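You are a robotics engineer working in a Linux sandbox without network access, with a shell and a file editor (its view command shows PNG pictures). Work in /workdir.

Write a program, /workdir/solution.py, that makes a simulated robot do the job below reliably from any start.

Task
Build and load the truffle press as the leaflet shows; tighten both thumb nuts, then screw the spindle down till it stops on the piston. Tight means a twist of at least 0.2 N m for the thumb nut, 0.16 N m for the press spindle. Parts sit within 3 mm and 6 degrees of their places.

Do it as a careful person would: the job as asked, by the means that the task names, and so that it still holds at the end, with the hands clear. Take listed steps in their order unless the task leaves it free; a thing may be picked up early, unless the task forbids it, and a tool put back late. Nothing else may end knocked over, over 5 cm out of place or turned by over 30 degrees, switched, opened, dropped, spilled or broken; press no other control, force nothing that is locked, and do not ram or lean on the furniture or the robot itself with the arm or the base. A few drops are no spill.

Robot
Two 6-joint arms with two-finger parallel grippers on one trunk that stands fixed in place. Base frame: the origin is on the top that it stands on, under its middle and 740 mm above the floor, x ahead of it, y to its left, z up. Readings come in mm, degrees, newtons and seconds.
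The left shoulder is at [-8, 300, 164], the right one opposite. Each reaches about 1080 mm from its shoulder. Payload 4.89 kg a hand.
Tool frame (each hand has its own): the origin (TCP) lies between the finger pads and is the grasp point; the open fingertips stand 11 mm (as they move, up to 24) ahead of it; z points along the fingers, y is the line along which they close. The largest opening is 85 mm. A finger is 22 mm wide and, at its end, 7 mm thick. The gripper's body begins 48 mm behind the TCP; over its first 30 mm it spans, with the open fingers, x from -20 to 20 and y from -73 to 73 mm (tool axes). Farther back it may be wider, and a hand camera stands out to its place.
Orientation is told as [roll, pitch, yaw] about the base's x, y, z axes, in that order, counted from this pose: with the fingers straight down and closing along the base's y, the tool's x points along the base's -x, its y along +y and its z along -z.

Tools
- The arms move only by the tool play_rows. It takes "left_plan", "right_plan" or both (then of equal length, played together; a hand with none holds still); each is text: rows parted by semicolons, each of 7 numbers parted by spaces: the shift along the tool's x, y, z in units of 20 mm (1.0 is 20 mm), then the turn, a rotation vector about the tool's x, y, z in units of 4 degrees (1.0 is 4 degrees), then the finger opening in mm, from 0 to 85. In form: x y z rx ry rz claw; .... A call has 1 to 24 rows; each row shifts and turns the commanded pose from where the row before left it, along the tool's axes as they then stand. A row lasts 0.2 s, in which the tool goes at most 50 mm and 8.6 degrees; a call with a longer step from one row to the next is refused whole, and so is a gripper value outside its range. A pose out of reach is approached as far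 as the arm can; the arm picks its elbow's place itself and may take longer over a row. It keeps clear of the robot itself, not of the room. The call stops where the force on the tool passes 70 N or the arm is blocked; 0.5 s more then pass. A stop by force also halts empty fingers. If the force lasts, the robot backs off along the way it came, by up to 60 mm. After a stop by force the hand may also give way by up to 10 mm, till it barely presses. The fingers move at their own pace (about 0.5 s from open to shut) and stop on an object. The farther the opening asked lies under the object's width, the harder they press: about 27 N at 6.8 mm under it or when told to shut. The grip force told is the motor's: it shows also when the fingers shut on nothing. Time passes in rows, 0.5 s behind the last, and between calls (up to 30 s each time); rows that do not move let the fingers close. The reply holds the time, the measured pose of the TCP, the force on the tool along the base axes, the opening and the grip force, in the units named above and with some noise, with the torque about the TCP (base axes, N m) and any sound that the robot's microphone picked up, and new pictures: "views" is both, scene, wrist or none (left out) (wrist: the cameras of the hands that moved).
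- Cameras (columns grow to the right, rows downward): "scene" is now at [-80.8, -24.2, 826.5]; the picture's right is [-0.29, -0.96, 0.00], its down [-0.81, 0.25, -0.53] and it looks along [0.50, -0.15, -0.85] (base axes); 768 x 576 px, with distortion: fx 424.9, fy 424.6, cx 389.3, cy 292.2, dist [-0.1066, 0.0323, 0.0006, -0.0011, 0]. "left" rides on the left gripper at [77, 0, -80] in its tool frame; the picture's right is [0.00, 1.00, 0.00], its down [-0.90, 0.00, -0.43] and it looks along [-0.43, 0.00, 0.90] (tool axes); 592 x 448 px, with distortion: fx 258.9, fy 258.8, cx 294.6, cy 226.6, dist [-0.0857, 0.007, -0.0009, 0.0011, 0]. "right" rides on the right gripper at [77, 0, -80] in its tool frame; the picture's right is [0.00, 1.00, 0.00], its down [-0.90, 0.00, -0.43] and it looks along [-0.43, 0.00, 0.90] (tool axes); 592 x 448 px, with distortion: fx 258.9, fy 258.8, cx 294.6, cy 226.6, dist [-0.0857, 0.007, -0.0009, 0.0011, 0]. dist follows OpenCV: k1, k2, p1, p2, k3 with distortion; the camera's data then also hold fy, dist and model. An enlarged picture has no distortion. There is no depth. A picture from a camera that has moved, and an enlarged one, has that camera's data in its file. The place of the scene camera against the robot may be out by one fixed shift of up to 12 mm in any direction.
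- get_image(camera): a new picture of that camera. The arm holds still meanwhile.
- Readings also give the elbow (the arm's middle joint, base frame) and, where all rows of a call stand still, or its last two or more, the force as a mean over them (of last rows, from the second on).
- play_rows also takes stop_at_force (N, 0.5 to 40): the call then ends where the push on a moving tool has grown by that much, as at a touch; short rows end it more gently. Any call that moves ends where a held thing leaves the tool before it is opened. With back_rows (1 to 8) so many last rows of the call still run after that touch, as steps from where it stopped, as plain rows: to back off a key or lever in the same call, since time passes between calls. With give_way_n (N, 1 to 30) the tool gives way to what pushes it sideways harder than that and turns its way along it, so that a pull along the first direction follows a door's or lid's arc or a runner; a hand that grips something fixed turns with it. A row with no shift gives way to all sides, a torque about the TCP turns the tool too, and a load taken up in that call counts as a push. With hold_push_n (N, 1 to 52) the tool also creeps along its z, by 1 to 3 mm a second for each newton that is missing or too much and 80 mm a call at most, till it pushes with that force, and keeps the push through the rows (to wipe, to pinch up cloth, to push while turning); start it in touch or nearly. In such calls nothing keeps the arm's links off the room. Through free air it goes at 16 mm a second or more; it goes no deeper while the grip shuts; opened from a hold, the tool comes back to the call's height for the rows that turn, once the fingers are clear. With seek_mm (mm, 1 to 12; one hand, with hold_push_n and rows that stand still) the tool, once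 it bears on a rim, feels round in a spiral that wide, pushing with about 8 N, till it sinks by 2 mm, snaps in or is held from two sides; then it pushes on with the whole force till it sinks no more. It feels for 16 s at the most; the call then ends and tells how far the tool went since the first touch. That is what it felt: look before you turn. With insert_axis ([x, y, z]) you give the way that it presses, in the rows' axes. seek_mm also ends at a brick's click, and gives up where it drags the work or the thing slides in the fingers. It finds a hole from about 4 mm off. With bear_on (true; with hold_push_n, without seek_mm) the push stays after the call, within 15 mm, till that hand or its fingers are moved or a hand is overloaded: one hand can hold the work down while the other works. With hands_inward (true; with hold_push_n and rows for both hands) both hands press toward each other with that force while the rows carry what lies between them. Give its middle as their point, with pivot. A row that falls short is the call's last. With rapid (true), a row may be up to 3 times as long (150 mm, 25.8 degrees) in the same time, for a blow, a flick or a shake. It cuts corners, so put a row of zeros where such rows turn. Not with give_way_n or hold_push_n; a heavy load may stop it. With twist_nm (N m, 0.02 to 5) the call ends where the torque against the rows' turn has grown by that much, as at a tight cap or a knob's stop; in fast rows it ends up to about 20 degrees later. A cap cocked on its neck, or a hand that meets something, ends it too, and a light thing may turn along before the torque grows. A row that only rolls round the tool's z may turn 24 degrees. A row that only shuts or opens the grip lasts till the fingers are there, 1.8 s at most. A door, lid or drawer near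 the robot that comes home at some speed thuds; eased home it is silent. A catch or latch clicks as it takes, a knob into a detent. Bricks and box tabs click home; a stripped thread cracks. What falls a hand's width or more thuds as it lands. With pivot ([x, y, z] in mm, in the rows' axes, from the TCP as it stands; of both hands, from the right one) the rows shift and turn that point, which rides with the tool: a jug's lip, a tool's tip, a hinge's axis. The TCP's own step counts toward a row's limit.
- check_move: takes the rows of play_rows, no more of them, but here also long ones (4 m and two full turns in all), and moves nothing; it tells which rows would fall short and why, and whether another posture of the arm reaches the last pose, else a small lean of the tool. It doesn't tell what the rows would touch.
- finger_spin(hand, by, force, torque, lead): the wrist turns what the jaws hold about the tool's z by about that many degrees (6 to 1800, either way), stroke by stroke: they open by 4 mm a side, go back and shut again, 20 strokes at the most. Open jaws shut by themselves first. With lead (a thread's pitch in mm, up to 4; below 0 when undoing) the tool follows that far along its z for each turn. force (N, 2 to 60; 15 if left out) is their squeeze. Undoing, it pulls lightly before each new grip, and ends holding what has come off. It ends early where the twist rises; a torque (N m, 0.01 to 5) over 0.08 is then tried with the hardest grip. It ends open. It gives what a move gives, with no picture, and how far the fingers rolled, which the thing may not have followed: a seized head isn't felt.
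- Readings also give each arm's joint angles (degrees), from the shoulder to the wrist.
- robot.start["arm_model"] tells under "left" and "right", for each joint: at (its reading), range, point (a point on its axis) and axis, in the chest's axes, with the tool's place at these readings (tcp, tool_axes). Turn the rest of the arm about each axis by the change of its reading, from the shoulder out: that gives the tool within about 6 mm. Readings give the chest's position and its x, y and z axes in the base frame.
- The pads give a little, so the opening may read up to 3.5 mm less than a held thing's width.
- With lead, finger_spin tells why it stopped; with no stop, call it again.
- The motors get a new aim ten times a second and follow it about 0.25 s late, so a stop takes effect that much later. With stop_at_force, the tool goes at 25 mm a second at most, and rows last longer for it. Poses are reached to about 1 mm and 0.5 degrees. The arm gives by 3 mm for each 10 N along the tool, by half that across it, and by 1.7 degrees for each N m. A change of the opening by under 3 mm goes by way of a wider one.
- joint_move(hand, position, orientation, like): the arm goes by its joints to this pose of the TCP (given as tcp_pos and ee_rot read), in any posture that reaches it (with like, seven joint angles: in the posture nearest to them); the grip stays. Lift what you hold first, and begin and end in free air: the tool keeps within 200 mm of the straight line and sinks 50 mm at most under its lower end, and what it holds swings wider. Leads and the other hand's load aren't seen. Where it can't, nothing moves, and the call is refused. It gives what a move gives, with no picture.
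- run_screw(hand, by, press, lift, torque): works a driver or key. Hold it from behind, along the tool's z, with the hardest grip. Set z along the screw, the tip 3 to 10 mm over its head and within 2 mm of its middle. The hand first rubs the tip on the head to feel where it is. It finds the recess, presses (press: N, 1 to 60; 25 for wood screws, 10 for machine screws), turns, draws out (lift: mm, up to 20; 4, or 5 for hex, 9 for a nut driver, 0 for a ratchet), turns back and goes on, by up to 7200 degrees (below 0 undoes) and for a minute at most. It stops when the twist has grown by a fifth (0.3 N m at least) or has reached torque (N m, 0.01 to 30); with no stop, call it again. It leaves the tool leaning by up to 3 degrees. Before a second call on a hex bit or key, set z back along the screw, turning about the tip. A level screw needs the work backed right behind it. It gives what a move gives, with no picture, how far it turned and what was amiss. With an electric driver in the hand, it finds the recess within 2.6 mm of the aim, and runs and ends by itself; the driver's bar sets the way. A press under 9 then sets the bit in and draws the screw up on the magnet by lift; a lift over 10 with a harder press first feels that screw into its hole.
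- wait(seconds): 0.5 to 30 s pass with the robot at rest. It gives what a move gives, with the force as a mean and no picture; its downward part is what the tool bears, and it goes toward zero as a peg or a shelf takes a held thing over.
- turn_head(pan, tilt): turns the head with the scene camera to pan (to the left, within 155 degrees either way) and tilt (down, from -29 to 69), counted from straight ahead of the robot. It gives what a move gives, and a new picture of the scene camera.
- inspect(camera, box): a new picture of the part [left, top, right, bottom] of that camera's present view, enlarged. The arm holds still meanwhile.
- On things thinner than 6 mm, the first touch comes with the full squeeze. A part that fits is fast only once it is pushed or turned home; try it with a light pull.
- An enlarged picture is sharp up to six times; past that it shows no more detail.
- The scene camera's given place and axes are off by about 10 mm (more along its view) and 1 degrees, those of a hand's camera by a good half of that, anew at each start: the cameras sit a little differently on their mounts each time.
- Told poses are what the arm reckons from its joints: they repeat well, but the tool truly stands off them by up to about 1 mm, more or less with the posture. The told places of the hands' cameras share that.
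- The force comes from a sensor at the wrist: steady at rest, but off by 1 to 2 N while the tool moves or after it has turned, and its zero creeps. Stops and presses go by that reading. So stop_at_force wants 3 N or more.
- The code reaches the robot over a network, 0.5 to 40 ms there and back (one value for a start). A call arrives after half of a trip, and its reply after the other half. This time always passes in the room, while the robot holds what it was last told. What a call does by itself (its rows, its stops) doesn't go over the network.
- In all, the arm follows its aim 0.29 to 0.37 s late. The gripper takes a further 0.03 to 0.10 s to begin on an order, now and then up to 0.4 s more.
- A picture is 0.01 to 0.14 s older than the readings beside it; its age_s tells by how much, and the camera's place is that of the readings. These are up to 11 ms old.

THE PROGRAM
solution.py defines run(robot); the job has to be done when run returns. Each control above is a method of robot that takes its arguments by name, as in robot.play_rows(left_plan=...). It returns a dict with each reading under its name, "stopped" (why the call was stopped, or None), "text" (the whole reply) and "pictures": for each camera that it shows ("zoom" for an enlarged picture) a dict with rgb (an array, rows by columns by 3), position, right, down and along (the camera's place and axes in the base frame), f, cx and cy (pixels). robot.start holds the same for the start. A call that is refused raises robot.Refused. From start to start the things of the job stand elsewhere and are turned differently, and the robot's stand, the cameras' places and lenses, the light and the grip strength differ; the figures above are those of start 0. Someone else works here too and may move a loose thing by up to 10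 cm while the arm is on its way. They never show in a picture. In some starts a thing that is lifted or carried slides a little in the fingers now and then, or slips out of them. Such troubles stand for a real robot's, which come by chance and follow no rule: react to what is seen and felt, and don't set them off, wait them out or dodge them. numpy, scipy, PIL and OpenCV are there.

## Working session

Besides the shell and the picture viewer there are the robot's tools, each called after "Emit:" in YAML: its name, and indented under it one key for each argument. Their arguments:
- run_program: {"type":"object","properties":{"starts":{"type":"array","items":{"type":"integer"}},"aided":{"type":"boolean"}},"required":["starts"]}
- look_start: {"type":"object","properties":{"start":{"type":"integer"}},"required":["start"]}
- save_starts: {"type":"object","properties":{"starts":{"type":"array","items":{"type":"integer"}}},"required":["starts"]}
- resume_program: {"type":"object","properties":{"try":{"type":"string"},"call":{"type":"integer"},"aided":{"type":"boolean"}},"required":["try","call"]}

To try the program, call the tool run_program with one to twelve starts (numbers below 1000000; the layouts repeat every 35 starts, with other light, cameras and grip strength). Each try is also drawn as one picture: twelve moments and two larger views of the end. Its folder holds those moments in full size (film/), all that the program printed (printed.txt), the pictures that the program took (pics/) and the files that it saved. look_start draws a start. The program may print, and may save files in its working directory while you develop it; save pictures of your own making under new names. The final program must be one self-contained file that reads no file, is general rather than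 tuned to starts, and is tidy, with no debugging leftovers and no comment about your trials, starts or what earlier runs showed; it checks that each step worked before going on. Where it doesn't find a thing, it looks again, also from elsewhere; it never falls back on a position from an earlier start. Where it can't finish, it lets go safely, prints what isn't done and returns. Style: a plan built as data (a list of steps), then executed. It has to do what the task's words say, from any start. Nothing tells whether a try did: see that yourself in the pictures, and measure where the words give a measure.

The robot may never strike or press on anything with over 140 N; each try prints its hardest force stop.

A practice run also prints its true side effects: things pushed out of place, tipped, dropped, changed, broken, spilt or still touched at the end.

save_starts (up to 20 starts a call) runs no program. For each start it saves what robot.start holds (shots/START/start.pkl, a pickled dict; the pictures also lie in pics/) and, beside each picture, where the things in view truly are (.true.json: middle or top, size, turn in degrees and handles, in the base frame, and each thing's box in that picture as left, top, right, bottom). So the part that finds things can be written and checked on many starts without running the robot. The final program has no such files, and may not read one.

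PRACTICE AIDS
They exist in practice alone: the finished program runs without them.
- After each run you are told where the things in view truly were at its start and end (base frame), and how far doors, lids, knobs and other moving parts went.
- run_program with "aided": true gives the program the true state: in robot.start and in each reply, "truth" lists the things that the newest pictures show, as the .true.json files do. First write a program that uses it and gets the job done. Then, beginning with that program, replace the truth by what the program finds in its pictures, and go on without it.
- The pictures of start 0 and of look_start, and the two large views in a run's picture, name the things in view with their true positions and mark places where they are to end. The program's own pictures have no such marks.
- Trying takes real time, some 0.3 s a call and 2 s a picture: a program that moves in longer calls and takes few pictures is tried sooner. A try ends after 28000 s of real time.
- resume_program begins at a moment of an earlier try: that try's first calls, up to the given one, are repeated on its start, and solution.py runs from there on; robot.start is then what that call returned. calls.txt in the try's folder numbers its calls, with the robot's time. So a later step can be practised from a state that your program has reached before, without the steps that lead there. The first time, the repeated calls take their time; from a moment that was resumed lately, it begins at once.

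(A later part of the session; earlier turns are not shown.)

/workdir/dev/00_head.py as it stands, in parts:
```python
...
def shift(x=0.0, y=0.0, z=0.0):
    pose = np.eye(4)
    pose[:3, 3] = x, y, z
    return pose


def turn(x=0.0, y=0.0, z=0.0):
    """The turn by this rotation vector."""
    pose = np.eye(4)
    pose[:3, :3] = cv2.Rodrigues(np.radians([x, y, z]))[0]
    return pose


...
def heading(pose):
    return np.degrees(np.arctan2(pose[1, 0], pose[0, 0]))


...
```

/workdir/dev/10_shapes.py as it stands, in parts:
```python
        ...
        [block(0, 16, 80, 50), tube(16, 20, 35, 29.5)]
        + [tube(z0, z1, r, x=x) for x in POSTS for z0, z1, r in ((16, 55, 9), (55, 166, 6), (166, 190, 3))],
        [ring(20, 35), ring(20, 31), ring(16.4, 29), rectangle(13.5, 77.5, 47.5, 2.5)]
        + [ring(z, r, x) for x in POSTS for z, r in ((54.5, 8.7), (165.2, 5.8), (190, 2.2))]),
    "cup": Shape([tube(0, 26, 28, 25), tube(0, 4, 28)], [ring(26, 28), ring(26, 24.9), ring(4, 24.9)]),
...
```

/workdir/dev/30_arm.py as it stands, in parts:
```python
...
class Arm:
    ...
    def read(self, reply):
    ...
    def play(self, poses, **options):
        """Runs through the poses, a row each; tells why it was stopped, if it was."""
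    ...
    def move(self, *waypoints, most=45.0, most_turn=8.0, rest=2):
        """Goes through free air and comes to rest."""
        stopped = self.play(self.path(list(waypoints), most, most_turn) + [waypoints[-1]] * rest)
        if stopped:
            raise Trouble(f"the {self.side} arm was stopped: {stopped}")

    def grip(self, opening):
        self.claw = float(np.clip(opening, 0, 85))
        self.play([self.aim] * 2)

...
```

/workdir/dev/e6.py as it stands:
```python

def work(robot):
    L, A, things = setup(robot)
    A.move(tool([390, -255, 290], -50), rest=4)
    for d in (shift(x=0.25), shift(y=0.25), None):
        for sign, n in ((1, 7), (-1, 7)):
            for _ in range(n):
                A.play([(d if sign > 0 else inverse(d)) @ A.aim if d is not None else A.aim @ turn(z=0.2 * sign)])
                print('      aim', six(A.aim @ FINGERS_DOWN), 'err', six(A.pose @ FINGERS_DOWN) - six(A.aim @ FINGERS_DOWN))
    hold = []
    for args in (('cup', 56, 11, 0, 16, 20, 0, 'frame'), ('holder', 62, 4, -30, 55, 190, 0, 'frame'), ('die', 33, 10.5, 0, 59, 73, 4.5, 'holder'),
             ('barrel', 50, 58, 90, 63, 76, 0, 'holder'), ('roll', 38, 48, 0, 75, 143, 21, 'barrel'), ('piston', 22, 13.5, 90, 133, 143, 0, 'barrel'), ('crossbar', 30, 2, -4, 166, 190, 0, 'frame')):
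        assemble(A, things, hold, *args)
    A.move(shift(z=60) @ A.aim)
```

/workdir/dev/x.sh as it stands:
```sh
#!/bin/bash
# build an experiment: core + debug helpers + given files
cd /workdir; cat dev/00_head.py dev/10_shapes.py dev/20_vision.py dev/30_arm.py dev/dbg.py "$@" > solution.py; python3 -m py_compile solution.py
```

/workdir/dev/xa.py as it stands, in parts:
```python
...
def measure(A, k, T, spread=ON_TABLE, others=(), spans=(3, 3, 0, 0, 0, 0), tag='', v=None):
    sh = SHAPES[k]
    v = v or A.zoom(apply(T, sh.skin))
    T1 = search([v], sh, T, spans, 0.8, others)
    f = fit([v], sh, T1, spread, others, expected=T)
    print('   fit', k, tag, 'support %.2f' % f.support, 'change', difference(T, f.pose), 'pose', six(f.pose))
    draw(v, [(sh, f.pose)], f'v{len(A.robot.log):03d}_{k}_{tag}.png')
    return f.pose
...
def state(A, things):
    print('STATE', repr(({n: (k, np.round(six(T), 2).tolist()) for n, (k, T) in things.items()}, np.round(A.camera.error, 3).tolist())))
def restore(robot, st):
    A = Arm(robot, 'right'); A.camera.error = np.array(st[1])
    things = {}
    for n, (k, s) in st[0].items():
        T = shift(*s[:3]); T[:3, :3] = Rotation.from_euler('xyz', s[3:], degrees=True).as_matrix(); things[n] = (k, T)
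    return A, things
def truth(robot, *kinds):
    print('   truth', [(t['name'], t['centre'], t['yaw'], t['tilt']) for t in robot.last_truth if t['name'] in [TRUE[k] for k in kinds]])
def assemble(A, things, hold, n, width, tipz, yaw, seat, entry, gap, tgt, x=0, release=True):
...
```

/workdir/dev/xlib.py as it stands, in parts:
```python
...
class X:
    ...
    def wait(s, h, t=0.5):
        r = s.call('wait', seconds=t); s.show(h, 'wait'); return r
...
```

Emit:
run_program:
  starts: [4]
  aided: true

```text
start 4: the program ran to its end; ended at 272 s after 179 calls; force stops 0; side effects: none; picture: runs/009_start4/film.png
truly, at the start (base frame, mm): press frame middle [390.0, -255.0, 95.0], turned -90.0 degrees; catch cup middle [235.0, -204.0, 13.0], turned -156.0 degrees; die holder middle [380.0, -91.0, 9.0], turned 10.0 degrees; brass die middle [224.0, -65.0, 8.0], turned 106.0 degrees; press barrel middle [495.0, -346.0, 40.0], turned -49.0 degrees; chilled paste roll middle [610.0, -11.0, 29.0], turned -107.0 degrees; press piston middle [495.0, -232.0, 12.0], turned -102.0 degrees; press crossbar middle [409.0, -493.0, 7.0], turned -4.0 degrees; thumb nut middle [399.0, -434.0, 8.0], turned 101.0 degrees; thumb nut middle [345.0, -367.0, 8.0], turned 104.0 degrees; press spindle middle [279.0, -417.0, 16.0], turned 164.0 degrees; fountain auger middle [450.0, 35.0, 88.0], turned -90.0 degrees; small white board middle [523.0, -70.0, 2.0], turned -90.0 degrees; auger holder middle [450.0, 35.0, 30.0], turned -90.0 degrees; leaflet middle [697.0, -267.0, 133.0], turned -89.0 degrees; fountain tower middle [428.0, 135.0, 70.0], turned -90.0 degrees
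truly, at the end (base frame, mm): press frame middle [390.0, -255.0, 95.0], turned -90.0 degrees; catch cup middle [390.0, -255.0, 29.0], turned 154.0 degrees; die holder middle [390.0, -255.0, 65.0], turned 90.0 degrees; brass die middle [390.0, -255.0, 68.0], turned 55.0 degrees; press barrel middle [390.0, -255.0, 104.0], turned 171.0 degrees; chilled paste roll middle [391.0, -255.0, 105.0], turned -155.0 degrees; press piston middle [391.0, -255.0, 146.0], turned 118.0 degrees; press crossbar middle [390.0, -255.0, 173.0], turned 90.0 degrees; thumb nut middle [399.0, -434.0, 8.0], turned 101.0 degrees; thumb nut middle [345.0, -367.0, 8.0], turned 104.0 degrees; press spindle middle [279.0, -417.0, 16.0], turned 164.0 degrees; fountain base middle [353.0, 270.0, 41.0], turned -90.0 degrees; fountain tower middle [428.0, 135.0, 70.0], turned -90.0 degrees; spindle holder middle [460.0, -425.0, 20.0], turned -90.0 degrees; fountain auger middle [450.0, 35.0, 88.0], turned -90.0 degrees; leaflet middle [697.0, -267.0, 133.0], turned -89.0 degrees
0.1, 90.0] F[3.3, -0.5, -2.2] M[0.07, 0.4, 0.08] o30.0 g38.1 
  [171] 257.9 play_r3  [389.3, -253.1, 217.9] [-0.4, -0.2, 90.5] F[3.4, -1.2, -2.0] M[0.16, 0.42, 0.07] o30.0 g37.5 
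  [172] 259.1 play_r3  [390.9, -253.0, 217.8] [-0.4, -0.2, 90.0] F[3.4, -0.5, -1.9] M[0.08, 0.42, 0.07] o30.0 g37.9 
  [173] 260.3 play_r3  [389.4, -253.3, 217.6] [-0.4, -0.2, 90.0] F[3.0, -1.0, -1.9] M[0.15, 0.36, 0.06] o30.0 g38.0 
  [174] 265.7 play_r24 {'stop_at_force': 4} [389.9, -253.3, 194.0] [-0.4, -0.2, 90.0] F[1.0, -0.2, -1.6] M[0.04, 0.14, 0.02] o30.0 g37.5 
  [175] 267.4 play_r8 {'stop_at_force': 4} [389.6, -253.4, 191.5] [-0.4, -0.2, 90.0] F[-0.7, 0.5, -2.7] M[-0.06, -0.1, -0.01] o30.0 g37.7 stopped in row 6 (right hand): the force on the tool changed by as much as was asked; the commanded pose now lies on the row's line, as far along as the tool got
stopped in row 6 (right hand): the force on the tool changed by as much as was asked; the commanded pose now lies on the row's line, as far along as the tool got
   part at [ 389.46 -255.24  166.33   -0.39    0.01   90.  ] force [-0.7  0.5 -2.7]
  [176] 268.6 play_r2  [389.6, -253.4, 191.5] [-0.4, -0.2, 90.0] F[-0.2, 0.0, -1.2] M[0.0, -0.03, -0.01] o40.4 g0.0 
  [177] 270.6 play_r7  [389.7, -253.5, 231.0] [-0.4, -0.2, 90.0] F[-0.8, 0.5, -0.3] M[-0.08, -0.12, -0.03] o40.4 g0.1 
   fit crossbar placed support 0.84 change [-0.55  0.06  0.02 -0.17  0.09  0.01] pose [ 389.58 -255.56  166.02   -0.17    0.09   90.07]
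   truth [('press frame', [390.0, -255.0, 95.0], -90.0, 0), ('press crossbar', [390.0, -255.0, 173.0], 90.0, 0)]
STATE ({'frame': ('frame', [389.64, -255.01, 0.0, 0.0, 0.0, -89.94]), 'cup': ('cup', [390.81, -255.38, 16.0, 0.0, 0.0, 153.46]), 'holder': ('holder', [391.02, -255.32, 55.0, 0.0, 0.0, 89.72]), 'die': ('die', [391.19, -255.47, 59.0, 0.0, 0.0, 54.84]), 'barrel': ('barrel', [391.7, -255.19, 63.0, 0.0, 0.0, 170.76]), 'roll': ('roll', [391.4, -255.33, 75.0, 0.0, 0.0, -151.89]), 'piston': ('piston', [391.7, -255.19, 133.0, 0.0, 0.0, 118.19]), 'crossbar': ('crossbar', [389.64, -255.01, 166.0, 0.0, 0.0, 90.06]), 'nut': ('nut', [398.64, -434.66, 0.0, 0.0, 0.0, 100.94]), 'nut2': ('nut', [345.0, -367.11, 0.0, 0.0, 0.0, 103.67]), 'spindle': ('spindle', [266.5, -461.06, 5.43, 77.0, 0.0, 164.0]), 'stand': ('stand', [460.2, -425.28, 0.0, 0.0, 0.0, -0.16])}, [1.534, 1.608, -3.38, -0.321, -0.098, -0.105])
  [179] 272.1 play_r4  [389.5, -253.5, 291.1] [-0.4, -0.2, 90.0] F[0.0, 0.1, -0.7] M[-0.01, -0.02, -0.02] o40.4 g0.1
```

```bash
cd /workdir; grep -v STATE runs/009_start4/printed.txt | grep -E "^cal|aim" | sed 's/  */ /g' | cut -c1-120 | awk '/aim/{print $0} /cal/{print}' | sed 's/aim \[/ /; s/ 290\. .*-50\. *\]//' | head -50
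```

```text
cal [ 1.71 1.72 -3.27 -0.3 -0.11 -0.12] [('frame', 5), ('cup', 4), ('holder', 4), ('die', 3), ('barrel', 5), ('piston', 
cal [ 1.53 1.61 -3.38 -0.32 -0.1 -0.11] [('frame', 5), ('cup', 4), ('holder', 4), ('die', 4), ('barrel', 5), ('piston', 
   390.25 -255. err [-0.05 0.4 0. -0. -0.1 -0.1 ]
   390.5 -255. err [-0.3 0.5 -0.1 -0. -0.1 -0.1]
   390.75 -255. err [ 0.15 -0.2 0. -0. -0.1 -0.1 ]
   391. -255. err [-0.1 -0.2 0. -0. -0.1 -0.1]
   391.25 -255. err [-0.35 -0.2 0. -0. -0.1 -0.1 ]
   391.5 -255. err [-0.6 -0.2 0. -0. -0.1 -0.1]
   391.75 -255. err [ 0.45 -0.2 -0.1 -0. -0.1 -0.1 ]
   391.5 -255. err [ 0.7 -0.1 -0.1 -0. -0.1 -0.1]
   391.25 -255. err [ 0.15 0.4 -0.2 -0. -0.1 -0.1 ]
   391. -255. err [-0.3 -0.5 -0.3 -0. -0.1 -0.1]
   390.75 -255. err [-0.05 -0.4 -0.3 -0. -0.1 -0.1 ]
   390.5 -255. err [ 0.2 -0.5 -0.3 -0. -0.1 -0.1]
   390.25 -255. err [-0.35 0.5 -0.3 -0. -0.1 -0.1 ]
   390. -255. err [-0.1 0.5 -0.3 -0. -0.1 -0.1]
   390. -254.75 err [-0.1 0.25 -0.3 -0. -0.1 -0.1 ]
   390. -254.5 err [-0.1 0. -0.3 -0. -0.1 -0.1]
   390. -254.25 err [-0.1 -0.25 -0.3 -0. -0.1 -0.1 ]
   390. -254. err [-0.1 -0.5 -0.3 -0. -0.1 -0.1]
   390. -253.75 err [ 0.1 0.65 -0.2 -0. -0.1 -0.1 ]
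   390. -253.5 err [ 0. 0.4 -0.2 -0. -0.1 -0.1]
   390. -253.25 err [ 0. 0.15 -0.2 -0. -0.1 -0.1 ]
   390. -253.5 err [ 0. 0.4 -0.2 -0. -0.1 -0.1]
   390. -253.75 err [ 0. 0.65 -0.2 -0. -0.1 -0.1 ]
   390. -254. err [ 0. 0.9 -0.2 -0. -0.1 -0.1]
   390. -254.25 err [ 0.2 -0.35 -0.4 -0. -0.1 -0.1 ]
   390. -254.5 err [ 0.2 -0.1 -0.4 -0. -0.1 -0.1]
   390. -254.75 err [ 0.2 0.15 -0.4 -0. -0.1 -0.1 ]
   390. -255. err [ 0.2 0.4 -0.4 -0. -0.1 -0.1]
   390. -255. 290. 0. 0. -50.2] err [ 0.2 0.4 -0.4 -0. -0.1 0.1]
   390. -255. 290. 0. 0. -50.4] err [ 0.2 0.4 -0.4 -0. -0.1 0.3]
   390. -255. 290. 0. 0. -50.6] err [ 0.2 0.4 -0.5 0. -0.1 -0.1]
   390. -255. 290. 0. 0. -50.8] err [ 0.2 0.4 -0.5 0. -0.1 0.2]
   390. -255. 290. 0. 0. -51.] err [ 0.2 0.4 -0.5 0. -0.1 -0.1]
   390. -255. 290. 0. 0. -51.2] err [ 0.2 0.4 -0.5 0. -0.1 0.1]
   390. -255. 290. 0. 0. -51.4] err [ 0.2 0.4 -0.5 0. -0.1 0.3]
   390. -255. 290. 0. 0. -51.2] err [ 0.2 0.4 -0.5 0. -0.1 0.1]
   390. -255. 290. 0. 0. -51.] err [ 0.2 0.4 -0.5 0. -0.1 -0.1]
   390. -255. 290. 0. 0. -50.8] err [ 0.2 0.4 -0.5 0. -0.1 0.2]
   390. -255. 290. 0. 0. -50.6] err [ 0.2 0.4 -0.5 0. -0.1 -0. ]
   390. -255. 290. 0. 0. -50.4] err [ 0.2 0.4 -0.5 0. -0.1 -0.2]
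   390. -255. 290. 0. 0. -50.2] err [ 0.2 0.5 -0.6 -0. -0.1 0.1]
   390. -255. err [ 0.2 0.5 -0.6 -0. -0.1 -0.1]
```

```bash
cd /workdir; grep -v STATE runs/009_start4/printed.txt | sed -n '/== cup/,/== barrel/p' | sed 's/  */ /g; s/the force on the tool changed by as much as was asked.*/TOUCH/' | cut -c1-330
```

```text
== cup
 [56] 64.3 play_r16 [235.5, -204.3, 99.9] [0.0, 0.1, 0.1] F[0.0, 0.4, 0.3] M[-0.06, 0.0, 0.02] o78.0 g0.0 
 fit cup table support 0.97 change [-0.52 -0.64 0. 0. 0. 0. ] pose [ 235.37 -203.57 0. 0. 0. -156.43]
 [58] 65.2 play_r1 [235.0, -204.1, 55.7] [-0.1, 0.1, 0.1] F[0.0, -0.4, -0.5] M[0.05, -0.01, 0.02] o78.0 g0.0 
 [59] 67.4 play_r8 {'stop_at_force': 6} [235.6, -203.7, 29.9] [0.0, 0.0, 0.1] F[-0.3, 0.3, 0.1] M[-0.05, -0.04, 0.0] o78.0 g0.1 
 [60] 69.6 play_r2 [235.4, -203.7, 30.1] [0.0, 0.0, 0.1] F[-0.2, 0.2, -0.1] M[-0.03, -0.03, 0.0] o55.9 g37.7 
 [61] 71.8 play_r8 [235.0, -203.5, 289.9] [0.0, 0.1, 0.1] F[0.0, 0.3, -1.2] M[-0.06, 0.01, -0.01] o55.9 g37.9 
 [62] 74.8 play_r12 [390.4, -255.4, 199.7] [0.1, 0.1, -50.0] F[-2.0, 0.6, -0.7] M[-0.09, -0.25, -0.04] o55.9 g37.4 
 fit cup inhand support 0.89 change [-0.49 -0.46 -0.15 -0.03 -0. -0. ] pose [ 391. -254.88 169.65 -0.16 -0.05 153.47]
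 fit frame target support 0.88 change [-0.04 0.64 0. 0. 0. -0.18] pose [ 390.81 -255.38 0. 0. 0. -90.19]
 [65] 78.2 play_r12 [390.4, -255.8, 52.7] [0.1, 0.1, -50.0] F[-2.1, 0.5, -0.6] M[-0.08, -0.25, -0.04] o55.9 g37.9 
 [66] 80.5 play_r12 {'stop_at_force': 4} [390.4, -255.8, 46.0] [0.1, 0.1, -50.0] F[-0.2, 0.5, 0.3] M[-0.06, -0.02, 0.01] o55.9 g37.8 stopped in row 9 (right hand): TOUCH
stopped in row 9 (right hand): TOUCH
 part at [ 391. -255.28 15.95 -0.16 -0.05 153.47] force [-0.2 0.5 0.3]
 [67] 81.7 play_r2 [390.4, -255.8, 45.9] [0.1, 0.1, -50.0] F[0.0, 0.2, 0.1] M[-0.03, -0.01, 0.01] o66.0 g0.0 
 [68] 83.7 play_r7 [390.6, -255.8, 86.0] [0.1, 0.1, -50.0] F[0.1, 0.1, -0.8] M[-0.02, 0.0, -0.03] o66.0 g0.0 
 fit cup placed support 0.95 change [-0.26 -0.16 0.24 0.08 0. 0. ] pose [ 391.11 -255.35 16.24 0.08 0. 153.46]
 truth [('press frame', [390.0, -255.0, 95.0], -90.0, 0), ('catch cup', [390.0, -255.0, 29.0], 154.0, 0)]
== holder
 [70] 87.9 play_r17 [380.3, -91.6, 100.0] [-0.1, 0.0, -29.9] F[1.1, 0.3, 0.6] M[-0.03, 0.13, 0.03] o84.0 g0.0 
 fit holder table support 0.98 change [0.79 0.77 0. 0. 0. 0.09] pose [380.89 -90.9 0. 0. 0. 9.91]
 [72] 89.0 play_r2 [381.2, -90.9, 46.1] [-0.2, 0.0, -29.9] F[0.9, -0.1, -0.4] M[0.02, 0.13, 0.02] o84.0 g0.1 
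 [73] 91.2 play_r8 {'stop_at_force': 6} [381.2, -90.9, 21.6] [-0.1, 0.0, -29.9] F[-0.3, 0.2, 0.4] M[-0.04, -0.05, 0.0] o84.0 g0.0 
 [74] 93.0 play_r2 [381.2, -90.9, 21.8] [0.0, 0.0, -29.9] F[-0.5, -0.3, 0.3] M[0.02, -0.23, -0.03] o61.6 g37.9 
 [75] 95.1 play_r8 [380.8, -90.3, 289.0] [-0.1, 0.0, -29.9] F[-0.7, 0.1, -1.0] M[-0.02, -0.11, -0.01] o61.6 g37.4 
 [76] 98.7 play_r15 [390.9, -254.3, 217.1] [-0.2, 0.0, 50.1] F[2.3, -0.2, -0.4] M[0.03, 0.25, 0.07] o61.6 g37.8 
 fit holder inhand support 0.89 change [-0.14 0.5 0. -0.2 0.14 -0.09] pose [ 390.37 -254.77 195.5 -0.27 0.21 89.81]
 fit frame target support 0.72 change [-0.5 -0.48 0. 0. 0. 0.1 ] pose [ 390.33 -254.88 0. 0. 0. -90.09]
 [79] 100.4 play_r3 [391.8, -253.5, 214.4] [-0.2, 0.0, 50.1] F[2.6, -0.3, -1.2] M[0.06, 0.3, 0.07] o61.6 g38.1 
 [80] 101.5 play_r3 [390.3, -255.2, 214.5] [-0.2, 0.0, 50.1] F[2.5, -0.4, -1.1] M[0.06, 0.29, 0.05] o61.6 g37.9 
 [81] 102.7 play_r3 [391.1, -254.1, 214.1] [-0.2, 0.0, 50.1] F[2.5, -0.7, -1.4] M[0.1, 0.29, 0.06] o61.6 g37.6 
 [82] 103.9 play_r3 [391.1, -254.1, 214.4] [-0.2, 0.0, 50.6] F[2.1, -0.7, -1.0] M[0.11, 0.22, 0.06] o61.6 g37.7 
 [83] 106.5 play_r10 {'stop_at_force': 5} [390.9, -254.2, 191.6] [-0.2, 0.0, 50.6] F[0.8, 0.8, -0.9] M[-0.11, 0.12, 0.0] o61.6 g37.5 
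None
 [84] 107.7 play_r3 [390.9, -254.2, 191.7] [-0.2, 0.0, 50.1] F[0.3, 0.6, -1.1] M[-0.09, 0.04, 0.0] o61.6 g37.8 
 part at [ 390.37 -254.67 170.1 -0.27 0.21 89.81] goal [ 390.33 -254.88 0. 0. 0. 89.91]
 [85] 111.1 play_r14 {'stop_at_force': 5} [390.8, -254.1, 180.0] [-0.2, 0.0, 50.1] F[-0.2, -0.6, -1.1] M[0.09, -0.03, 0.01] o61.6 g37.7 
 [86] 116.0 play_r22 {'stop_at_force': 5} [390.5, -254.6, 81.5] [-0.2, 0.0, 50.1] F[0.2, 0.1, -0.9] M[-0.01, 0.04, 0.02] o61.6 g37.7 
None
 [87] 117.9 play_r10 {'stop_at_force': 4} [390.3, -254.6, 77.7] [-0.2, 0.0, 50.1] F[-0.7, -0.6, 0.5] M[0.1, -0.1, -0.01] o61.6 g37.5 stopped in row 7 (right hand): TOUCH
stopped in row 7 (right hand): TOUCH
 part at [ 389.77 -255.07 56.1 -0.27 0.21 89.81] force [-0.7 -0.6 0.5]
 [88] 119.1 play_r2 [390.3, -254.6, 77.7] [-0.2, 0.0, 50.1] F[-0.7, 0.4, 0.0] M[-0.06, -0.11, -0.01] o72.0 g0.1 
 [89] 121.1 play_r7 [390.2, -254.5, 117.5] [-0.2, 0.0, 50.1] F[-0.4, -0.1, -0.1] M[0.0, -0.08, -0.01] o72.0 g0.1 
 fit holder placed support 0.96 change [-0.21 0.46 1.12 -0.09 0.08 -0.14] pose [ 389.87 -255.09 56.12 -0.09 0.08 89.77]
 truth [('press frame', [390.0, -255.0, 95.0], -90.0, 0), ('die holder', [390.0, -255.0, 65.0], 90.0, 0)]
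== die
 [91] 125.7 play_r19 [224.7, -66.2, 100.8] [0.0, 0.4, 0.0] F[-1.9, 0.7, 0.4] M[-0.1, -0.23, -0.05] o54.8 g0.1 
 fit die table support 0.89 change [ 0.66 -0.36 0. 0. 0. -0. ] pose [224.63 -65.17 0. 0. 0. 104.93]
 [93] 126.6 play_r1 [224.9, -64.8, 58.8] [-0.1, 0.5, 0.0] F[-1.6, -0.2, 0.2] M[0.03, -0.19, -0.06] o54.8 g0.1 
 [94] 128.8 play_r8 {'stop_at_force': 6} [224.7, -65.3, 33.9] [0.0, 0.4, 0.0] F[-0.2, 0.7, -0.2] M[-0.11, -0.02, 0.01] o54.8 g0.1 
 [95] 130.6 play_r2 [224.6, -65.4, 34.0] [0.0, 0.5, 0.0] F[-0.2, 0.6, -0.1] M[-0.1, -0.01, 0.01] o32.9 g37.2 
 [96] 132.7 play_r8 [226.0, -65.7, 290.1] [0.0, 0.5, 0.0] F[0.1, 0.4, -1.7] M[-0.06, 0.01, -0.02] o32.9 g37.5 
 [97] 135.7 play_r12 [390.8, -255.6, 213.7] [-0.2, 0.5, -50.3] F[-2.4, 0.9, -0.5] M[-0.12, -0.3, -0.04] o32.9 g37.4 
 fit die inhand support 0.81 change [ 0.78 -0.4 -0.04 -0.21 0.2 0. ] pose [ 391.5 -255.09 179.75 -0.06 0.36 54.63]
 fit holder target support 0.94 change [-0.59 -0.86 0. 0. 0. -0.13] pose [ 391.19 -255.47 55. 0. 0. 89.78]
 [100] 138.4 play_r9 [391.1, -256.6, 110.1] [0.1, 0.7, -50.3] F[-1.9, 0.9, -1.0] M[-0.13, -0.23, -0.04] o32.9 g37.3 
 [101] 139.6 play_r3 [389.6, -256.5, 110.5] [0.1, 0.7, -49.8] F[-2.0, 0.9, -1.1] M[-0.13, -0.25, -0.04] o32.9 g37.8 
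 [102] 140.8 play_r3 [390.5, -255.8, 110.3] [0.1, 0.7, -50.3] F[-1.5, 0.3, -1.5] M[-0.03, -0.17, -0.06] o32.9 g37.1 
 [103] 142.0 play_r3 [390.6, -255.8, 110.8] [0.1, 0.7, -50.3] F[-2.3, 0.7, -1.3] M[-0.11, -0.29, -0.05] o32.9 g37.7 
 [104] 145.8 play_r16 {'stop_at_force': 4} [390.7, -256.2, 96.4] [0.1, 0.7, -50.3] F[0.3, -0.1, -1.0] M[0.01, 0.04, 0.01] o32.9 g37.9 
None
 part at [ 391.46 -255.48 62.46 0.06 0.02 54.63] force [ 0.3 -0.1 -1. ]
 [105] 147.0 play_r2 [390.7, -256.2, 96.4] [0.1, 0.7, -49.8] F[0.4, -0.1, 0.0] M[0.02, 0.07, 0.0] o42.8 g0.1 
 [106] 149.2 play_r8 [390.0, -256.2, 136.6] [0.1, 0.7, -49.8] F[0.1, 0.3, 0.0] M[-0.03, 0.02, -0.02] o42.8 g0.0 
 fit die placed support 0.88 change [ 0.05 -0.31 1.08 0.04 0.08 0. ] pose [ 391.47 -255.61 60.08 0.04 0.08 54.84]
 truth [('press frame', [390.0, -255.0, 95.0], -90.0, 0), ('brass die', [390.0, -255.0, 68.0], 55.0, 0)]
== barrel
```

```bash
cd /workdir
sed -i 's/(16, 55, 9), (55, 166, 6)/(16, 56, 9), (56, 166, 6)/; s/((54.5, 8.7)/((55.5, 8.7)/' dev/10_shapes.py
python3 - <<'E'
st=[l for l in open('/workdir/runs/009_start4/printed.txt') if l.startswith('STATE')][-1][6:]
open('/workdir/dev/e7.py','w').write('ST = '+st+'''
def work(robot):
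    A, things = restore(robot, ST)
    for k, z in dict(holder=56, die=60, barrel=64, roll=76, piston=134).items(): things[k] = (k, shift(389.7, -255.2, z) @ turn(z=heading(things[k][1])))
    hold = 'cup holder die barrel roll piston crossbar'.split()
    assemble(A, things, hold, 'nut', 27.6, 4, 0, 180, 190, 0, 'crossbar', x=52, release=False)
    for i in range(3):
        r = A.read(robot.finger_spin(hand='right', by=720, force=15, torque=0.3, lead=1.0)); A.aim = A.pose; A.claw = A.opening
        measure(A, 'nut', things['nut'][1] @ shift(z=5), (1, 1, 8, 1, 1, 0), spans=(1, 1, 8, 0, 0, 0), tag='spun')
        truth(robot, 'nut', 'frame')
''')
E
dev/x.sh dev/xa.py dev/e7.py
```

```text
(no output)
```

Emit:
resume_program:
  try: "009_start4"
  call: 179
  aided: true

```text
start 4: the program crashed; ended at 272 s after 0 calls; force stops 0; side effects: none; picture: runs/010_start4/film.png
truly, at the start (base frame, mm): press frame middle [390.0, -255.0, 95.0], turned -90.0 degrees; catch cup middle [235.0, -204.0, 13.0], turned -156.0 degrees; die holder middle [380.0, -91.0, 9.0], turned 10.0 degrees; brass die middle [224.0, -65.0, 8.0], turned 106.0 degrees; press barrel middle [495.0, -346.0, 40.0], turned -49.0 degrees; chilled paste roll middle [610.0, -11.0, 29.0], turned -107.0 degrees; press piston middle [495.0, -232.0, 12.0], turned -102.0 degrees; press crossbar middle [409.0, -493.0, 7.0], turned -4.0 degrees; thumb nut middle [399.0, -434.0, 8.0], turned 101.0 degrees; thumb nut middle [345.0, -367.0, 8.0], turned 104.0 degrees; press spindle middle [279.0, -417.0, 16.0], turned 164.0 degrees; fountain auger middle [450.0, 35.0, 88.0], turned -90.0 degrees; small white board middle [523.0, -70.0, 2.0], turned -90.0 degrees; auger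 holder middle [450.0, 35.0, 30.0], turned -90.0 degrees; leaflet middle [697.0, -267.0, 133.0], turned -89.0 degrees; fountain tower middle [428.0, 135.0, 70.0], turned -90.0 degrees
truly, at the end (base frame, mm): press frame middle [390.0, -255.0, 95.0], turned -90.0 degrees; catch cup middle [390.0, -255.0, 29.0], turned 154.0 degrees; die holder middle [390.0, -255.0, 65.0], turned 90.0 degrees; press barrel middle [390.0, -255.0, 104.0], turned 171.0 degrees; chilled paste roll middle [391.0, -255.0, 105.0], turned -155.0 degrees; press piston middle [391.0, -255.0, 146.0], turned 118.0 degrees; press crossbar middle [390.0, -255.0, 173.0], turned 90.0 degrees; thumb nut middle [399.0, -434.0, 8.0], turned 101.0 degrees; thumb nut middle [345.0, -367.0, 8.0], turned 104.0 degrees; press spindle middle [279.0, -417.0, 16.0], turned 164.0 degrees; fountain base middle [353.0, 270.0, 41.0], turned -90.0 degrees; fountain tower middle [428.0, 135.0, 70.0], turned -90.0 degrees; spindle holder middle [460.0, -425.0, 20.0], turned -90.0 degrees; fountain auger middle [450.0, 35.0, 88.0], turned -90.0 degrees; leaflet middle [697.0, -267.0, 133.0], turned -89.0 degrees; small white board middle [523.0, -70.0, 2.0], turned -90.0 degrees
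Traceback (most recent call last):
  File "solution.py", line 565, in run
    try: work(robot)
         ~~~~^^^^^^^
  File "solution.py", line 679, in work
    A, things = restore(robot, ST)
                ~~~~~~~^^^^^^^^^^^
  File "solution.py", line 628, in restore
    A = Arm(robot, 'right'); A.camera.error = np.array(st[1])
  File "solution.py", line 460, in __init__
    self.lens = robot.start["pictures"][side]
                ~~~~~~~~~~~~~~~~~~~~~~~^^^^^^
KeyError: 'right'
```

```bash
cd /workdir; sed -i "s/^    A = Arm(robot, 'right'); A.camera.error/    robot.start = robot.get_image(camera='right'); A = Arm(robot, 'right'); A.camera.error/" dev/xa.py; dev/x.sh dev/xa.py dev/e7.py
```

```text
(no output)
```

Emit:
resume_program:
  try: "009_start4"
  call: 179
  aided: true

```text
start 4: the program crashed; ended at 272 s after 1 calls; force stops 0; side effects: none; picture: runs/011_start4/film.png
truly, at the start (base frame, mm): press frame middle [390.0, -255.0, 95.0], turned -90.0 degrees; catch cup middle [235.0, -204.0, 13.0], turned -156.0 degrees; die holder middle [380.0, -91.0, 9.0], turned 10.0 degrees; brass die middle [224.0, -65.0, 8.0], turned 106.0 degrees; press barrel middle [495.0, -346.0, 40.0], turned -49.0 degrees; chilled paste roll middle [610.0, -11.0, 29.0], turned -107.0 degrees; press piston middle [495.0, -232.0, 12.0], turned -102.0 degrees; press crossbar middle [409.0, -493.0, 7.0], turned -4.0 degrees; thumb nut middle [399.0, -434.0, 8.0], turned 101.0 degrees; thumb nut middle [345.0, -367.0, 8.0], turned 104.0 degrees; press spindle middle [279.0, -417.0, 16.0], turned 164.0 degrees; fountain auger middle [450.0, 35.0, 88.0], turned -90.0 degrees; small white board middle [523.0, -70.0, 2.0], turned -90.0 degrees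; auger holder middle [450.0, 35.0, 30.0], turned -90.0 degrees; leaflet middle [697.0, -267.0, 133.0], turned -89.0 degrees; fountain tower middle [428.0, 135.0, 70.0], turned -90.0 degrees
truly, at the end (base frame, mm): press frame middle [390.0, -255.0, 95.0], turned -90.0 degrees; catch cup middle [390.0, -255.0, 29.0], turned 154.0 degrees; die holder middle [390.0, -255.0, 65.0], turned 90.0 degrees; press barrel middle [390.0, -255.0, 104.0], turned 171.0 degrees; press piston middle [391.0, -255.0, 146.0], turned 118.0 degrees; press crossbar middle [390.0, -255.0, 173.0], turned 90.0 degrees; thumb nut middle [399.0, -434.0, 8.0], turned 101.0 degrees; thumb nut middle [345.0, -367.0, 8.0], turned 104.0 degrees; press spindle middle [279.0, -417.0, 16.0], turned 164.0 degrees; fountain base middle [353.0, 270.0, 41.0], turned -90.0 degrees; fountain tower middle [428.0, 135.0, 70.0], turned -90.0 degrees; spindle holder middle [460.0, -425.0, 20.0], turned -90.0 degrees; fountain auger middle [450.0, 35.0, 88.0], turned -90.0 degrees; leaflet middle [697.0, -267.0, 133.0], turned -89.0 degrees; small white board middle [523.0, -70.0, 2.0], turned -90.0 degrees; leaflet middle [689.0, 270.0, 133.0], turned -90.0 degrees
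Traceback (most recent call last):
  File "solution.py", line 565, in run
    try: work(robot)
         ~~~~^^^^^^^
  File "solution.py", line 679, in work
    A, things = restore(robot, ST)
                ~~~~~~~^^^^^^^^^^^
  File "solution.py", line 628, in restore
    robot.start = robot.get_image(camera='right'); A = Arm(robot, 'right'); A.camera.error = np.array(st[1])
                                                       ~~~^^^^^^^^^^^^^^^^
  File "solution.py", line 458, in __init__
    self.read(robot.start)
    ~~~~~~~~~^^^^^^^^^^^^^
  File "solution.py", line 464, in read
    self.pose = shift(*reply[self.side + "_tcp_pos"])
                       ~~~~~^^^^^^^^^^^^^^^^^^^^^^^^
KeyError: 'right_tcp_pos'
```

```bash
cd /workdir; sed -i "s/robot.start = robot.get_image(camera='right');/robot.start = {**robot.start, 'pictures': robot.get_image(camera='right')['pictures']};/" dev/xa.py; dev/x.sh dev/xa.py dev/e7.py
```

```text
(no output)
```

Emit:
resume_program:
  try: "009_start4"
  call: 179
  aided: true

```text
start 4: the program ran to its end; ended at 445 s after 21 calls; force stops 0; side effects: none; picture: runs/012_start4/film.png
truly, at the start (base frame, mm): press frame middle [390.0, -255.0, 95.0], turned -90.0 degrees; catch cup middle [235.0, -204.0, 13.0], turned -156.0 degrees; die holder middle [380.0, -91.0, 9.0], turned 10.0 degrees; brass die middle [224.0, -65.0, 8.0], turned 106.0 degrees; press barrel middle [495.0, -346.0, 40.0], turned -49.0 degrees; chilled paste roll middle [610.0, -11.0, 29.0], turned -107.0 degrees; press piston middle [495.0, -232.0, 12.0], turned -102.0 degrees; press crossbar middle [409.0, -493.0, 7.0], turned -4.0 degrees; thumb nut middle [399.0, -434.0, 8.0], turned 101.0 degrees; thumb nut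 middle [345.0, -367.0, 8.0], turned 104.0 degrees; press spindle middle [279.0, -417.0, 16.0], turned 164.0 degrees; fountain auger middle [450.0, 35.0, 88.0], turned -90.0 degrees; small white board middle [523.0, -70.0, 2.0], turned -90.0 degrees; auger holder middle [450.0, 35.0, 30.0], turned -90.0 degrees; leaflet middle [697.0, -267.0, 133.0], turned -89.0 degrees; fountain tower middle [428.0, 135.0, 70.0], turned -90.0 degrees
truly, at the end (base frame, mm): press frame middle [390.0, -256.0, 95.0], turned -90.0 degrees; catch cup middle [390.0, -256.0, 29.0], turned 154.0 degrees; die holder middle [390.0, -256.0, 65.0], turned 89.0 degrees; press barrel middle [390.0, -256.0, 104.0], turned 171.0 degrees; press piston middle [390.0, -257.0, 146.0], turned 118.0 degrees; press crossbar middle [390.0, -256.0, 173.0], turned 90.0 degrees; thumb nut middle [389.0, -308.0, 188.0], turned 55.0 degrees; thumb nut middle [345.0, -367.0, 8.0], turned 104.0 degrees; press spindle middle [279.0, -417.0, 16.0], turned 164.0 degrees; spindle holder middle [460.0, -425.0, 20.0], turned -90.0 degrees; fountain base middle [353.0, 270.0, 41.0], turned -90.0 degrees; fountain tower middle [428.0, 135.0, 70.0], turned -90.0 degrees; leaflet middle [697.0, -267.0, 133.0], turned -89.0 degrees; small white board middle [523.0, -70.0, 2.0], turned -90.0 degrees; fountain auger middle [450.0, 35.0, 88.0], turned -90.0 degrees; leaflet middle [689.0, 270.0, 133.0], turned -90.0 degrees
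s the tool got
stopped in row 9 (right hand): the force on the tool changed by as much as was asked; the commanded pose now lies on the row's line, as far along as the tool got
   part at [ 390.55 -307.04  185.39   -0.07    0.24   51.53] force [ 0.   0.2 -0.1]
STATE ({'frame': ('frame', [389.64, -255.01, 0.0, 0.0, 0.0, -89.94]), 'cup': ('cup', [390.81, -255.38, 16.0, 0.0, 0.0, 153.46]), 'holder': ('holder', [389.7, -255.2, 56.0, 0.0, 0.0, 89.72]), 'die': ('die', [389.7, -255.2, 60.0, 0.0, 0.0, 54.84]), 'barrel': ('barrel', [389.7, -255.2, 64.0, 0.0, 0.0, 170.76]), 'roll': ('roll', [389.7, -255.2, 76.0, 0.0, 0.0, -151.89]), 'piston': ('piston', [389.7, -255.2, 134.0, 0.0, 0.0, 118.19]), 'crossbar': ('crossbar', [390.68, -254.93, 166.0, 0.0, 0.0, 90.09]), 'nut': ('nut', [390.73, -306.93, 180.0, 0.0, 0.0, 51.1]), 'nut2': ('nut', [345.0, -367.11, 0.0, 0.0, 0.0, 103.67]), 'spindle': ('spindle', [266.5, -461.06, 5.43, 77.0, 0.0, 164.0]), 'stand': ('stand', [460.2, -425.28, 0.0, 0.0, 0.0, -0.16])}, [1.534, 1.608, -3.38, -0.321, -0.098, -0.105])
  [16] 344.0 finger1 {'by': 720, 'force': 15, 'torque': 0.3, 'lead': 1.0} [389.7, -307.8, 210.5] [0.8, 0.4, -49.5] F[0.9, 0.1, -0.3] M[-0.02, 0.13, 0.01] o41.2 g0.1 fingers rolled: 720.0 | strokes: 6
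   fit nut spun support 0.89 change [-0.31  0.19 -1.15 -0.22 -0.1  -0.  ] pose [ 390.39 -307.05  183.85   -0.22   -0.1    51.1 ]
   truth [('press frame', [390.0, -255.0, 95.0], -90.0, 0), ('thumb nut', [390.0, -307.0, 192.0], 55.0, 0), ('thumb nut', [345.0, -367.0, 8.0], 104.0, 0)]
  [18] 394.1 finger1 {'by': 720, 'force': 15, 'torque': 0.3, 'lead': 1.0} [389.4, -307.7, 208.9] [0.9, 0.4, -49.9] F[0.2, 0.0, 0.2] M[0.0, 0.04, 0.0] o41.2 g0.1 fingers rolled: 720.0 | strokes: 6
   fit nut spun support 0.90 change [-0.66  0.02 -2.73 -0.18  0.   -0.  ] pose [ 390.31 -307.43  182.27   -0.18    0.     51.1 ]
   truth [('press frame', [390.0, -255.0, 95.0], -90.0, 0), ('thumb nut', [390.0, -307.0, 190.0], 56.0, 0), ('thumb nut', [345.0, -367.0, 8.0], 104.0, 0)]
  [20] 444.9 finger1 {'by': 720, 'force': 15, 'torque': 0.3, 'lead': 1.0} [389.3, -308.6, 206.7] [1.0, 0.7, -50.3] F[0.2, 0.2, 0.3] M[-0.03, 0.03, 0.0] o41.2 g0.0 fingers rolled: 720.0 | strokes: 6
   fit nut spun support 0.89 change [-0.98  0.37 -4.36 -0.03 -0.21  0.  ] pose [ 389.83 -307.46  180.64   -0.03   -0.21   51.1 ]
   truth [('press frame', [390.0, -256.0, 95.0], -90.0, 0), ('thumb nut', [389.0, -308.0, 188.0], 55.0, 0), ('thumb nut', [345.0, -367.0, 8.0], 104.0, 0)]
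```

```bash
cd /workdir; cat > dev/p.sh <<'E'
#!/bin/bash
# compact print of a run's output
d=$(ls -d /workdir/runs/${1}* | tail -1)
grep -v STATE $d/printed.txt | sed 's/  */ /g; s/the force on the tool changed by as much as was asked.*/TOUCH/' | cut -c1-${2:-330}
E
chmod +x dev/p.sh; dev/p.sh 012 600
```

```text
== nut
 [2] 277.0 play_r21 [398.2, -435.3, 100.5] [0.1, 0.4, -0.1] F[-3.4, 0.6, 0.1] M[-0.08, -0.41, -0.08] o49.2 g0.0 
 fit nut table support 0.93 change [ 0.52 -0.89 0. 0. 0. -0. ] pose [ 399.42 -433.98 0. 0. 0. 100.94]
 [4] 278.1 play_r2 [398.1, -434.7, 52.3] [-0.2, 0.2, -0.1] F[-3.3, 0.6, -0.3] M[-0.07, -0.42, -0.08] o49.2 g0.2 
 [5] 280.3 play_r8 {'stop_at_force': 6} [398.9, -434.9, 27.2] [-0.2, 0.1, -0.1] F[-0.5, 0.4, 0.5] M[-0.06, -0.08, 0.0] o49.2 g0.0 
 [6] 281.5 play_r2 [398.9, -434.9, 27.2] [-0.2, 0.1, -0.1] F[-0.6, 0.3, 0.1] M[-0.07, -0.06, 0.0] o27.6 g38.3 
 [7] 283.7 play_r8 [399.8, -434.7, 290.4] [-0.2, 0.1, -0.1] F[0.1, 0.2, -1.5] M[-0.03, 0.02, -0.02] o27.6 g37.5 
 [8] 286.6 play_r12 [388.6, -307.7, 223.0] [-0.3, 0.1, -50.1] F[-2.2, 0.7, -0.3] M[-0.1, -0.28, -0.03] o27.6 g38.2 
 fit nut inhand support 0.94 change [-0.35 -0.03 0.07 -0.15 1.38 -0. ] pose [ 389.41 -307.83 195.87 -0.13 1.47 50.94]
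 fit crossbar target support 0.82 change [ 0.07 -1.04 0. 0. 0. 0.03] pose [ 390.68 -254.93 166. 0. 0. 90.09]
 [11] 288.2 play_r3 [389.7, -307.8, 219.5] [0.9, 0.4, -50.1] F[-2.0, 0.7, -0.6] M[-0.11, -0.24, -0.06] o27.6 g37.6 
 [12] 289.4 play_r3 [389.7, -307.7, 219.3] [0.9, 0.4, -50.0] F[-2.1, 0.1, -0.3] M[-0.02, -0.26, -0.06] o27.6 g37.9 
 [13] 290.6 play_r3 [389.1, -307.2, 220.1] [0.9, 0.4, -50.0] F[-1.9, 0.7, -0.7] M[-0.11, -0.24, -0.06] o27.6 g37.8 
 [14] 291.7 play_r3 [389.2, -307.3, 220.0] [0.9, 0.4, -49.5] F[-2.2, 0.4, -1.0] M[-0.06, -0.28, -0.06] o27.6 g37.8 
 [15] 294.0 play_r18 {'stop_at_force': 4} [389.4, -307.4, 212.5] [0.9, 0.4, -49.5] F[0.0, 0.2, -0.1] M[-0.05, 0.04, 0.02] o27.1 g37.9 stopped in row 9 (right hand): TOUCH
stopped in row 9 (right hand): TOUCH
 part at [ 390.55 -307.04 185.39 -0.07 0.24 51.53] force [ 0. 0.2 -0.1]
 [16] 344.0 finger1 {'by': 720, 'force': 15, 'torque': 0.3, 'lead': 1.0} [389.7, -307.8, 210.5] [0.8, 0.4, -49.5] F[0.9, 0.1, -0.3] M[-0.02, 0.13, 0.01] o41.2 g0.1 fingers rolled: 720.0 | strokes: 6
 fit nut spun support 0.89 change [-0.31 0.19 -1.15 -0.22 -0.1 -0. ] pose [ 390.39 -307.05 183.85 -0.22 -0.1 51.1 ]
 truth [('press frame', [390.0, -255.0, 95.0], -90.0, 0), ('thumb nut', [390.0, -307.0, 192.0], 55.0, 0), ('thumb nut', [345.0, -367.0, 8.0], 104.0, 0)]
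 [18] 394.1 finger1 {'by': 720, 'force': 15, 'torque': 0.3, 'lead': 1.0} [389.4, -307.7, 208.9] [0.9, 0.4, -49.9] F[0.2, 0.0, 0.2] M[0.0, 0.04, 0.0] o41.2 g0.1 fingers rolled: 720.0 | strokes: 6
 fit nut spun support 0.90 change [-0.66 0.02 -2.73 -0.18 0. -0. ] pose [ 390.31 -307.43 182.27 -0.18 0. 51.1 ]
 truth [('press frame', [390.0, -255.0, 95.0], -90.0, 0), ('thumb nut', [390.0, -307.0, 190.0], 56.0, 0), ('thumb nut', [345.0, -367.0, 8.0], 104.0, 0)]
 [20] 444.9 finger1 {'by': 720, 'force': 15, 'torque': 0.3, 'lead': 1.0} [389.3, -308.6, 206.7] [1.0, 0.7, -50.3] F[0.2, 0.2, 0.3] M[-0.03, 0.03, 0.0] o41.2 g0.0 fingers rolled: 720.0 | strokes: 6
 fit nut spun support 0.89 change [-0.98 0.37 -4.36 -0.03 -0.21 0. ] pose [ 389.83 -307.46 180.64 -0.03 -0.21 51.1 ]
 truth [('press frame', [390.0, -256.0, 95.0], -90.0, 0), ('thumb nut', [389.0, -308.0, 188.0], 55.0, 0), ('thumb nut', [345.0, -367.0, 8.0], 104.0, 0)]
```

```bash
cd /workdir; tail -4 runs/012_start4/calls.txt | cut -c1-200
python3 - <<'E'
st=[l for l in open('/workdir/runs/012_start4/printed.txt') if l.startswith('STATE')][-1][6:]
open('/workdir/dev/e8.py','w').write('ST = '+st+'''
def spin(A, **kw):
    r = A.read(A.robot.finger_spin(hand='right', **kw)); A.aim = A.pose; A.claw = A.opening
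    return r
def roll(A, angle, pitch, per=24.0, **kw):
    n = int(np.ceil(abs(angle) / per))
    return A.play([A.aim @ shift(z=pitch * angle * (i + 1) / n / 360) @ turn(z=angle * (i + 1) / n) for i in range(n)], **kw)
def work(robot):
    A, things = restore(robot, ST)
    hold = 'cup holder die barrel roll piston crossbar nut'.split()
    spin(A, by=720, force=15, torque=0.3, lead=0.8)
    things['nut'] = ('nut', measure(A, 'nut', things['nut'][1], (1, 1, 8, 1, 1, 0), spans=(2, 2, 2, 0, 0, 0), tag='spun'))
    truth(robot, 'nut', 'frame')
    A.grip(0); robot.wait(seconds=0.5)
    for i in range(4):
        if roll(A, 1.5, 0, per=0.5, twist_nm=0.3): break
    A.grip(45); truth(robot, 'nut', 'frame')
    A.move(shift(z=40) @ A.aim)
    assemble(A, things, hold, 'nut2', 27.6, 4, 53, 180, 190, 0, 'crossbar', x=-52, release=False)
    for i in range(6):
        A.grip(38)
        roll(A, -(165 + A.joints[5]), 0)
        A.grip(23)
        roll(A, 330, 0.8, twist_nm=0.2)
    A.grip(38); roll(A, -A.joints[5], 0)
    things['nut2'] = ('nut', measure(A, 'nut', things['nut2'][1], (1, 1, 8, 1, 1, 0), spans=(2, 2, 3, 0, 0, 0), tag='spun'))
    truth(robot, 'nut', 'frame')
    spin(A, by=900, force=15, torque=0.3, lead=0.8)
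    things['nut2'] = ('nut', measure(A, 'nut', things['nut2'][1], (1, 1, 8, 1, 1, 0), spans=(2, 2, 3, 0, 0, 0), tag='spun'))
    truth(robot, 'nut', 'frame')
    A.move(shift(z=80) @ A.aim)
    state(A, things)
''')
E
dev/x.sh dev/xa.py dev/e8.py
```

```text
197 394.1 s finger_spin
198 394.1 s inspect
199 444.9 s finger_spin
200 444.9 s inspect
```

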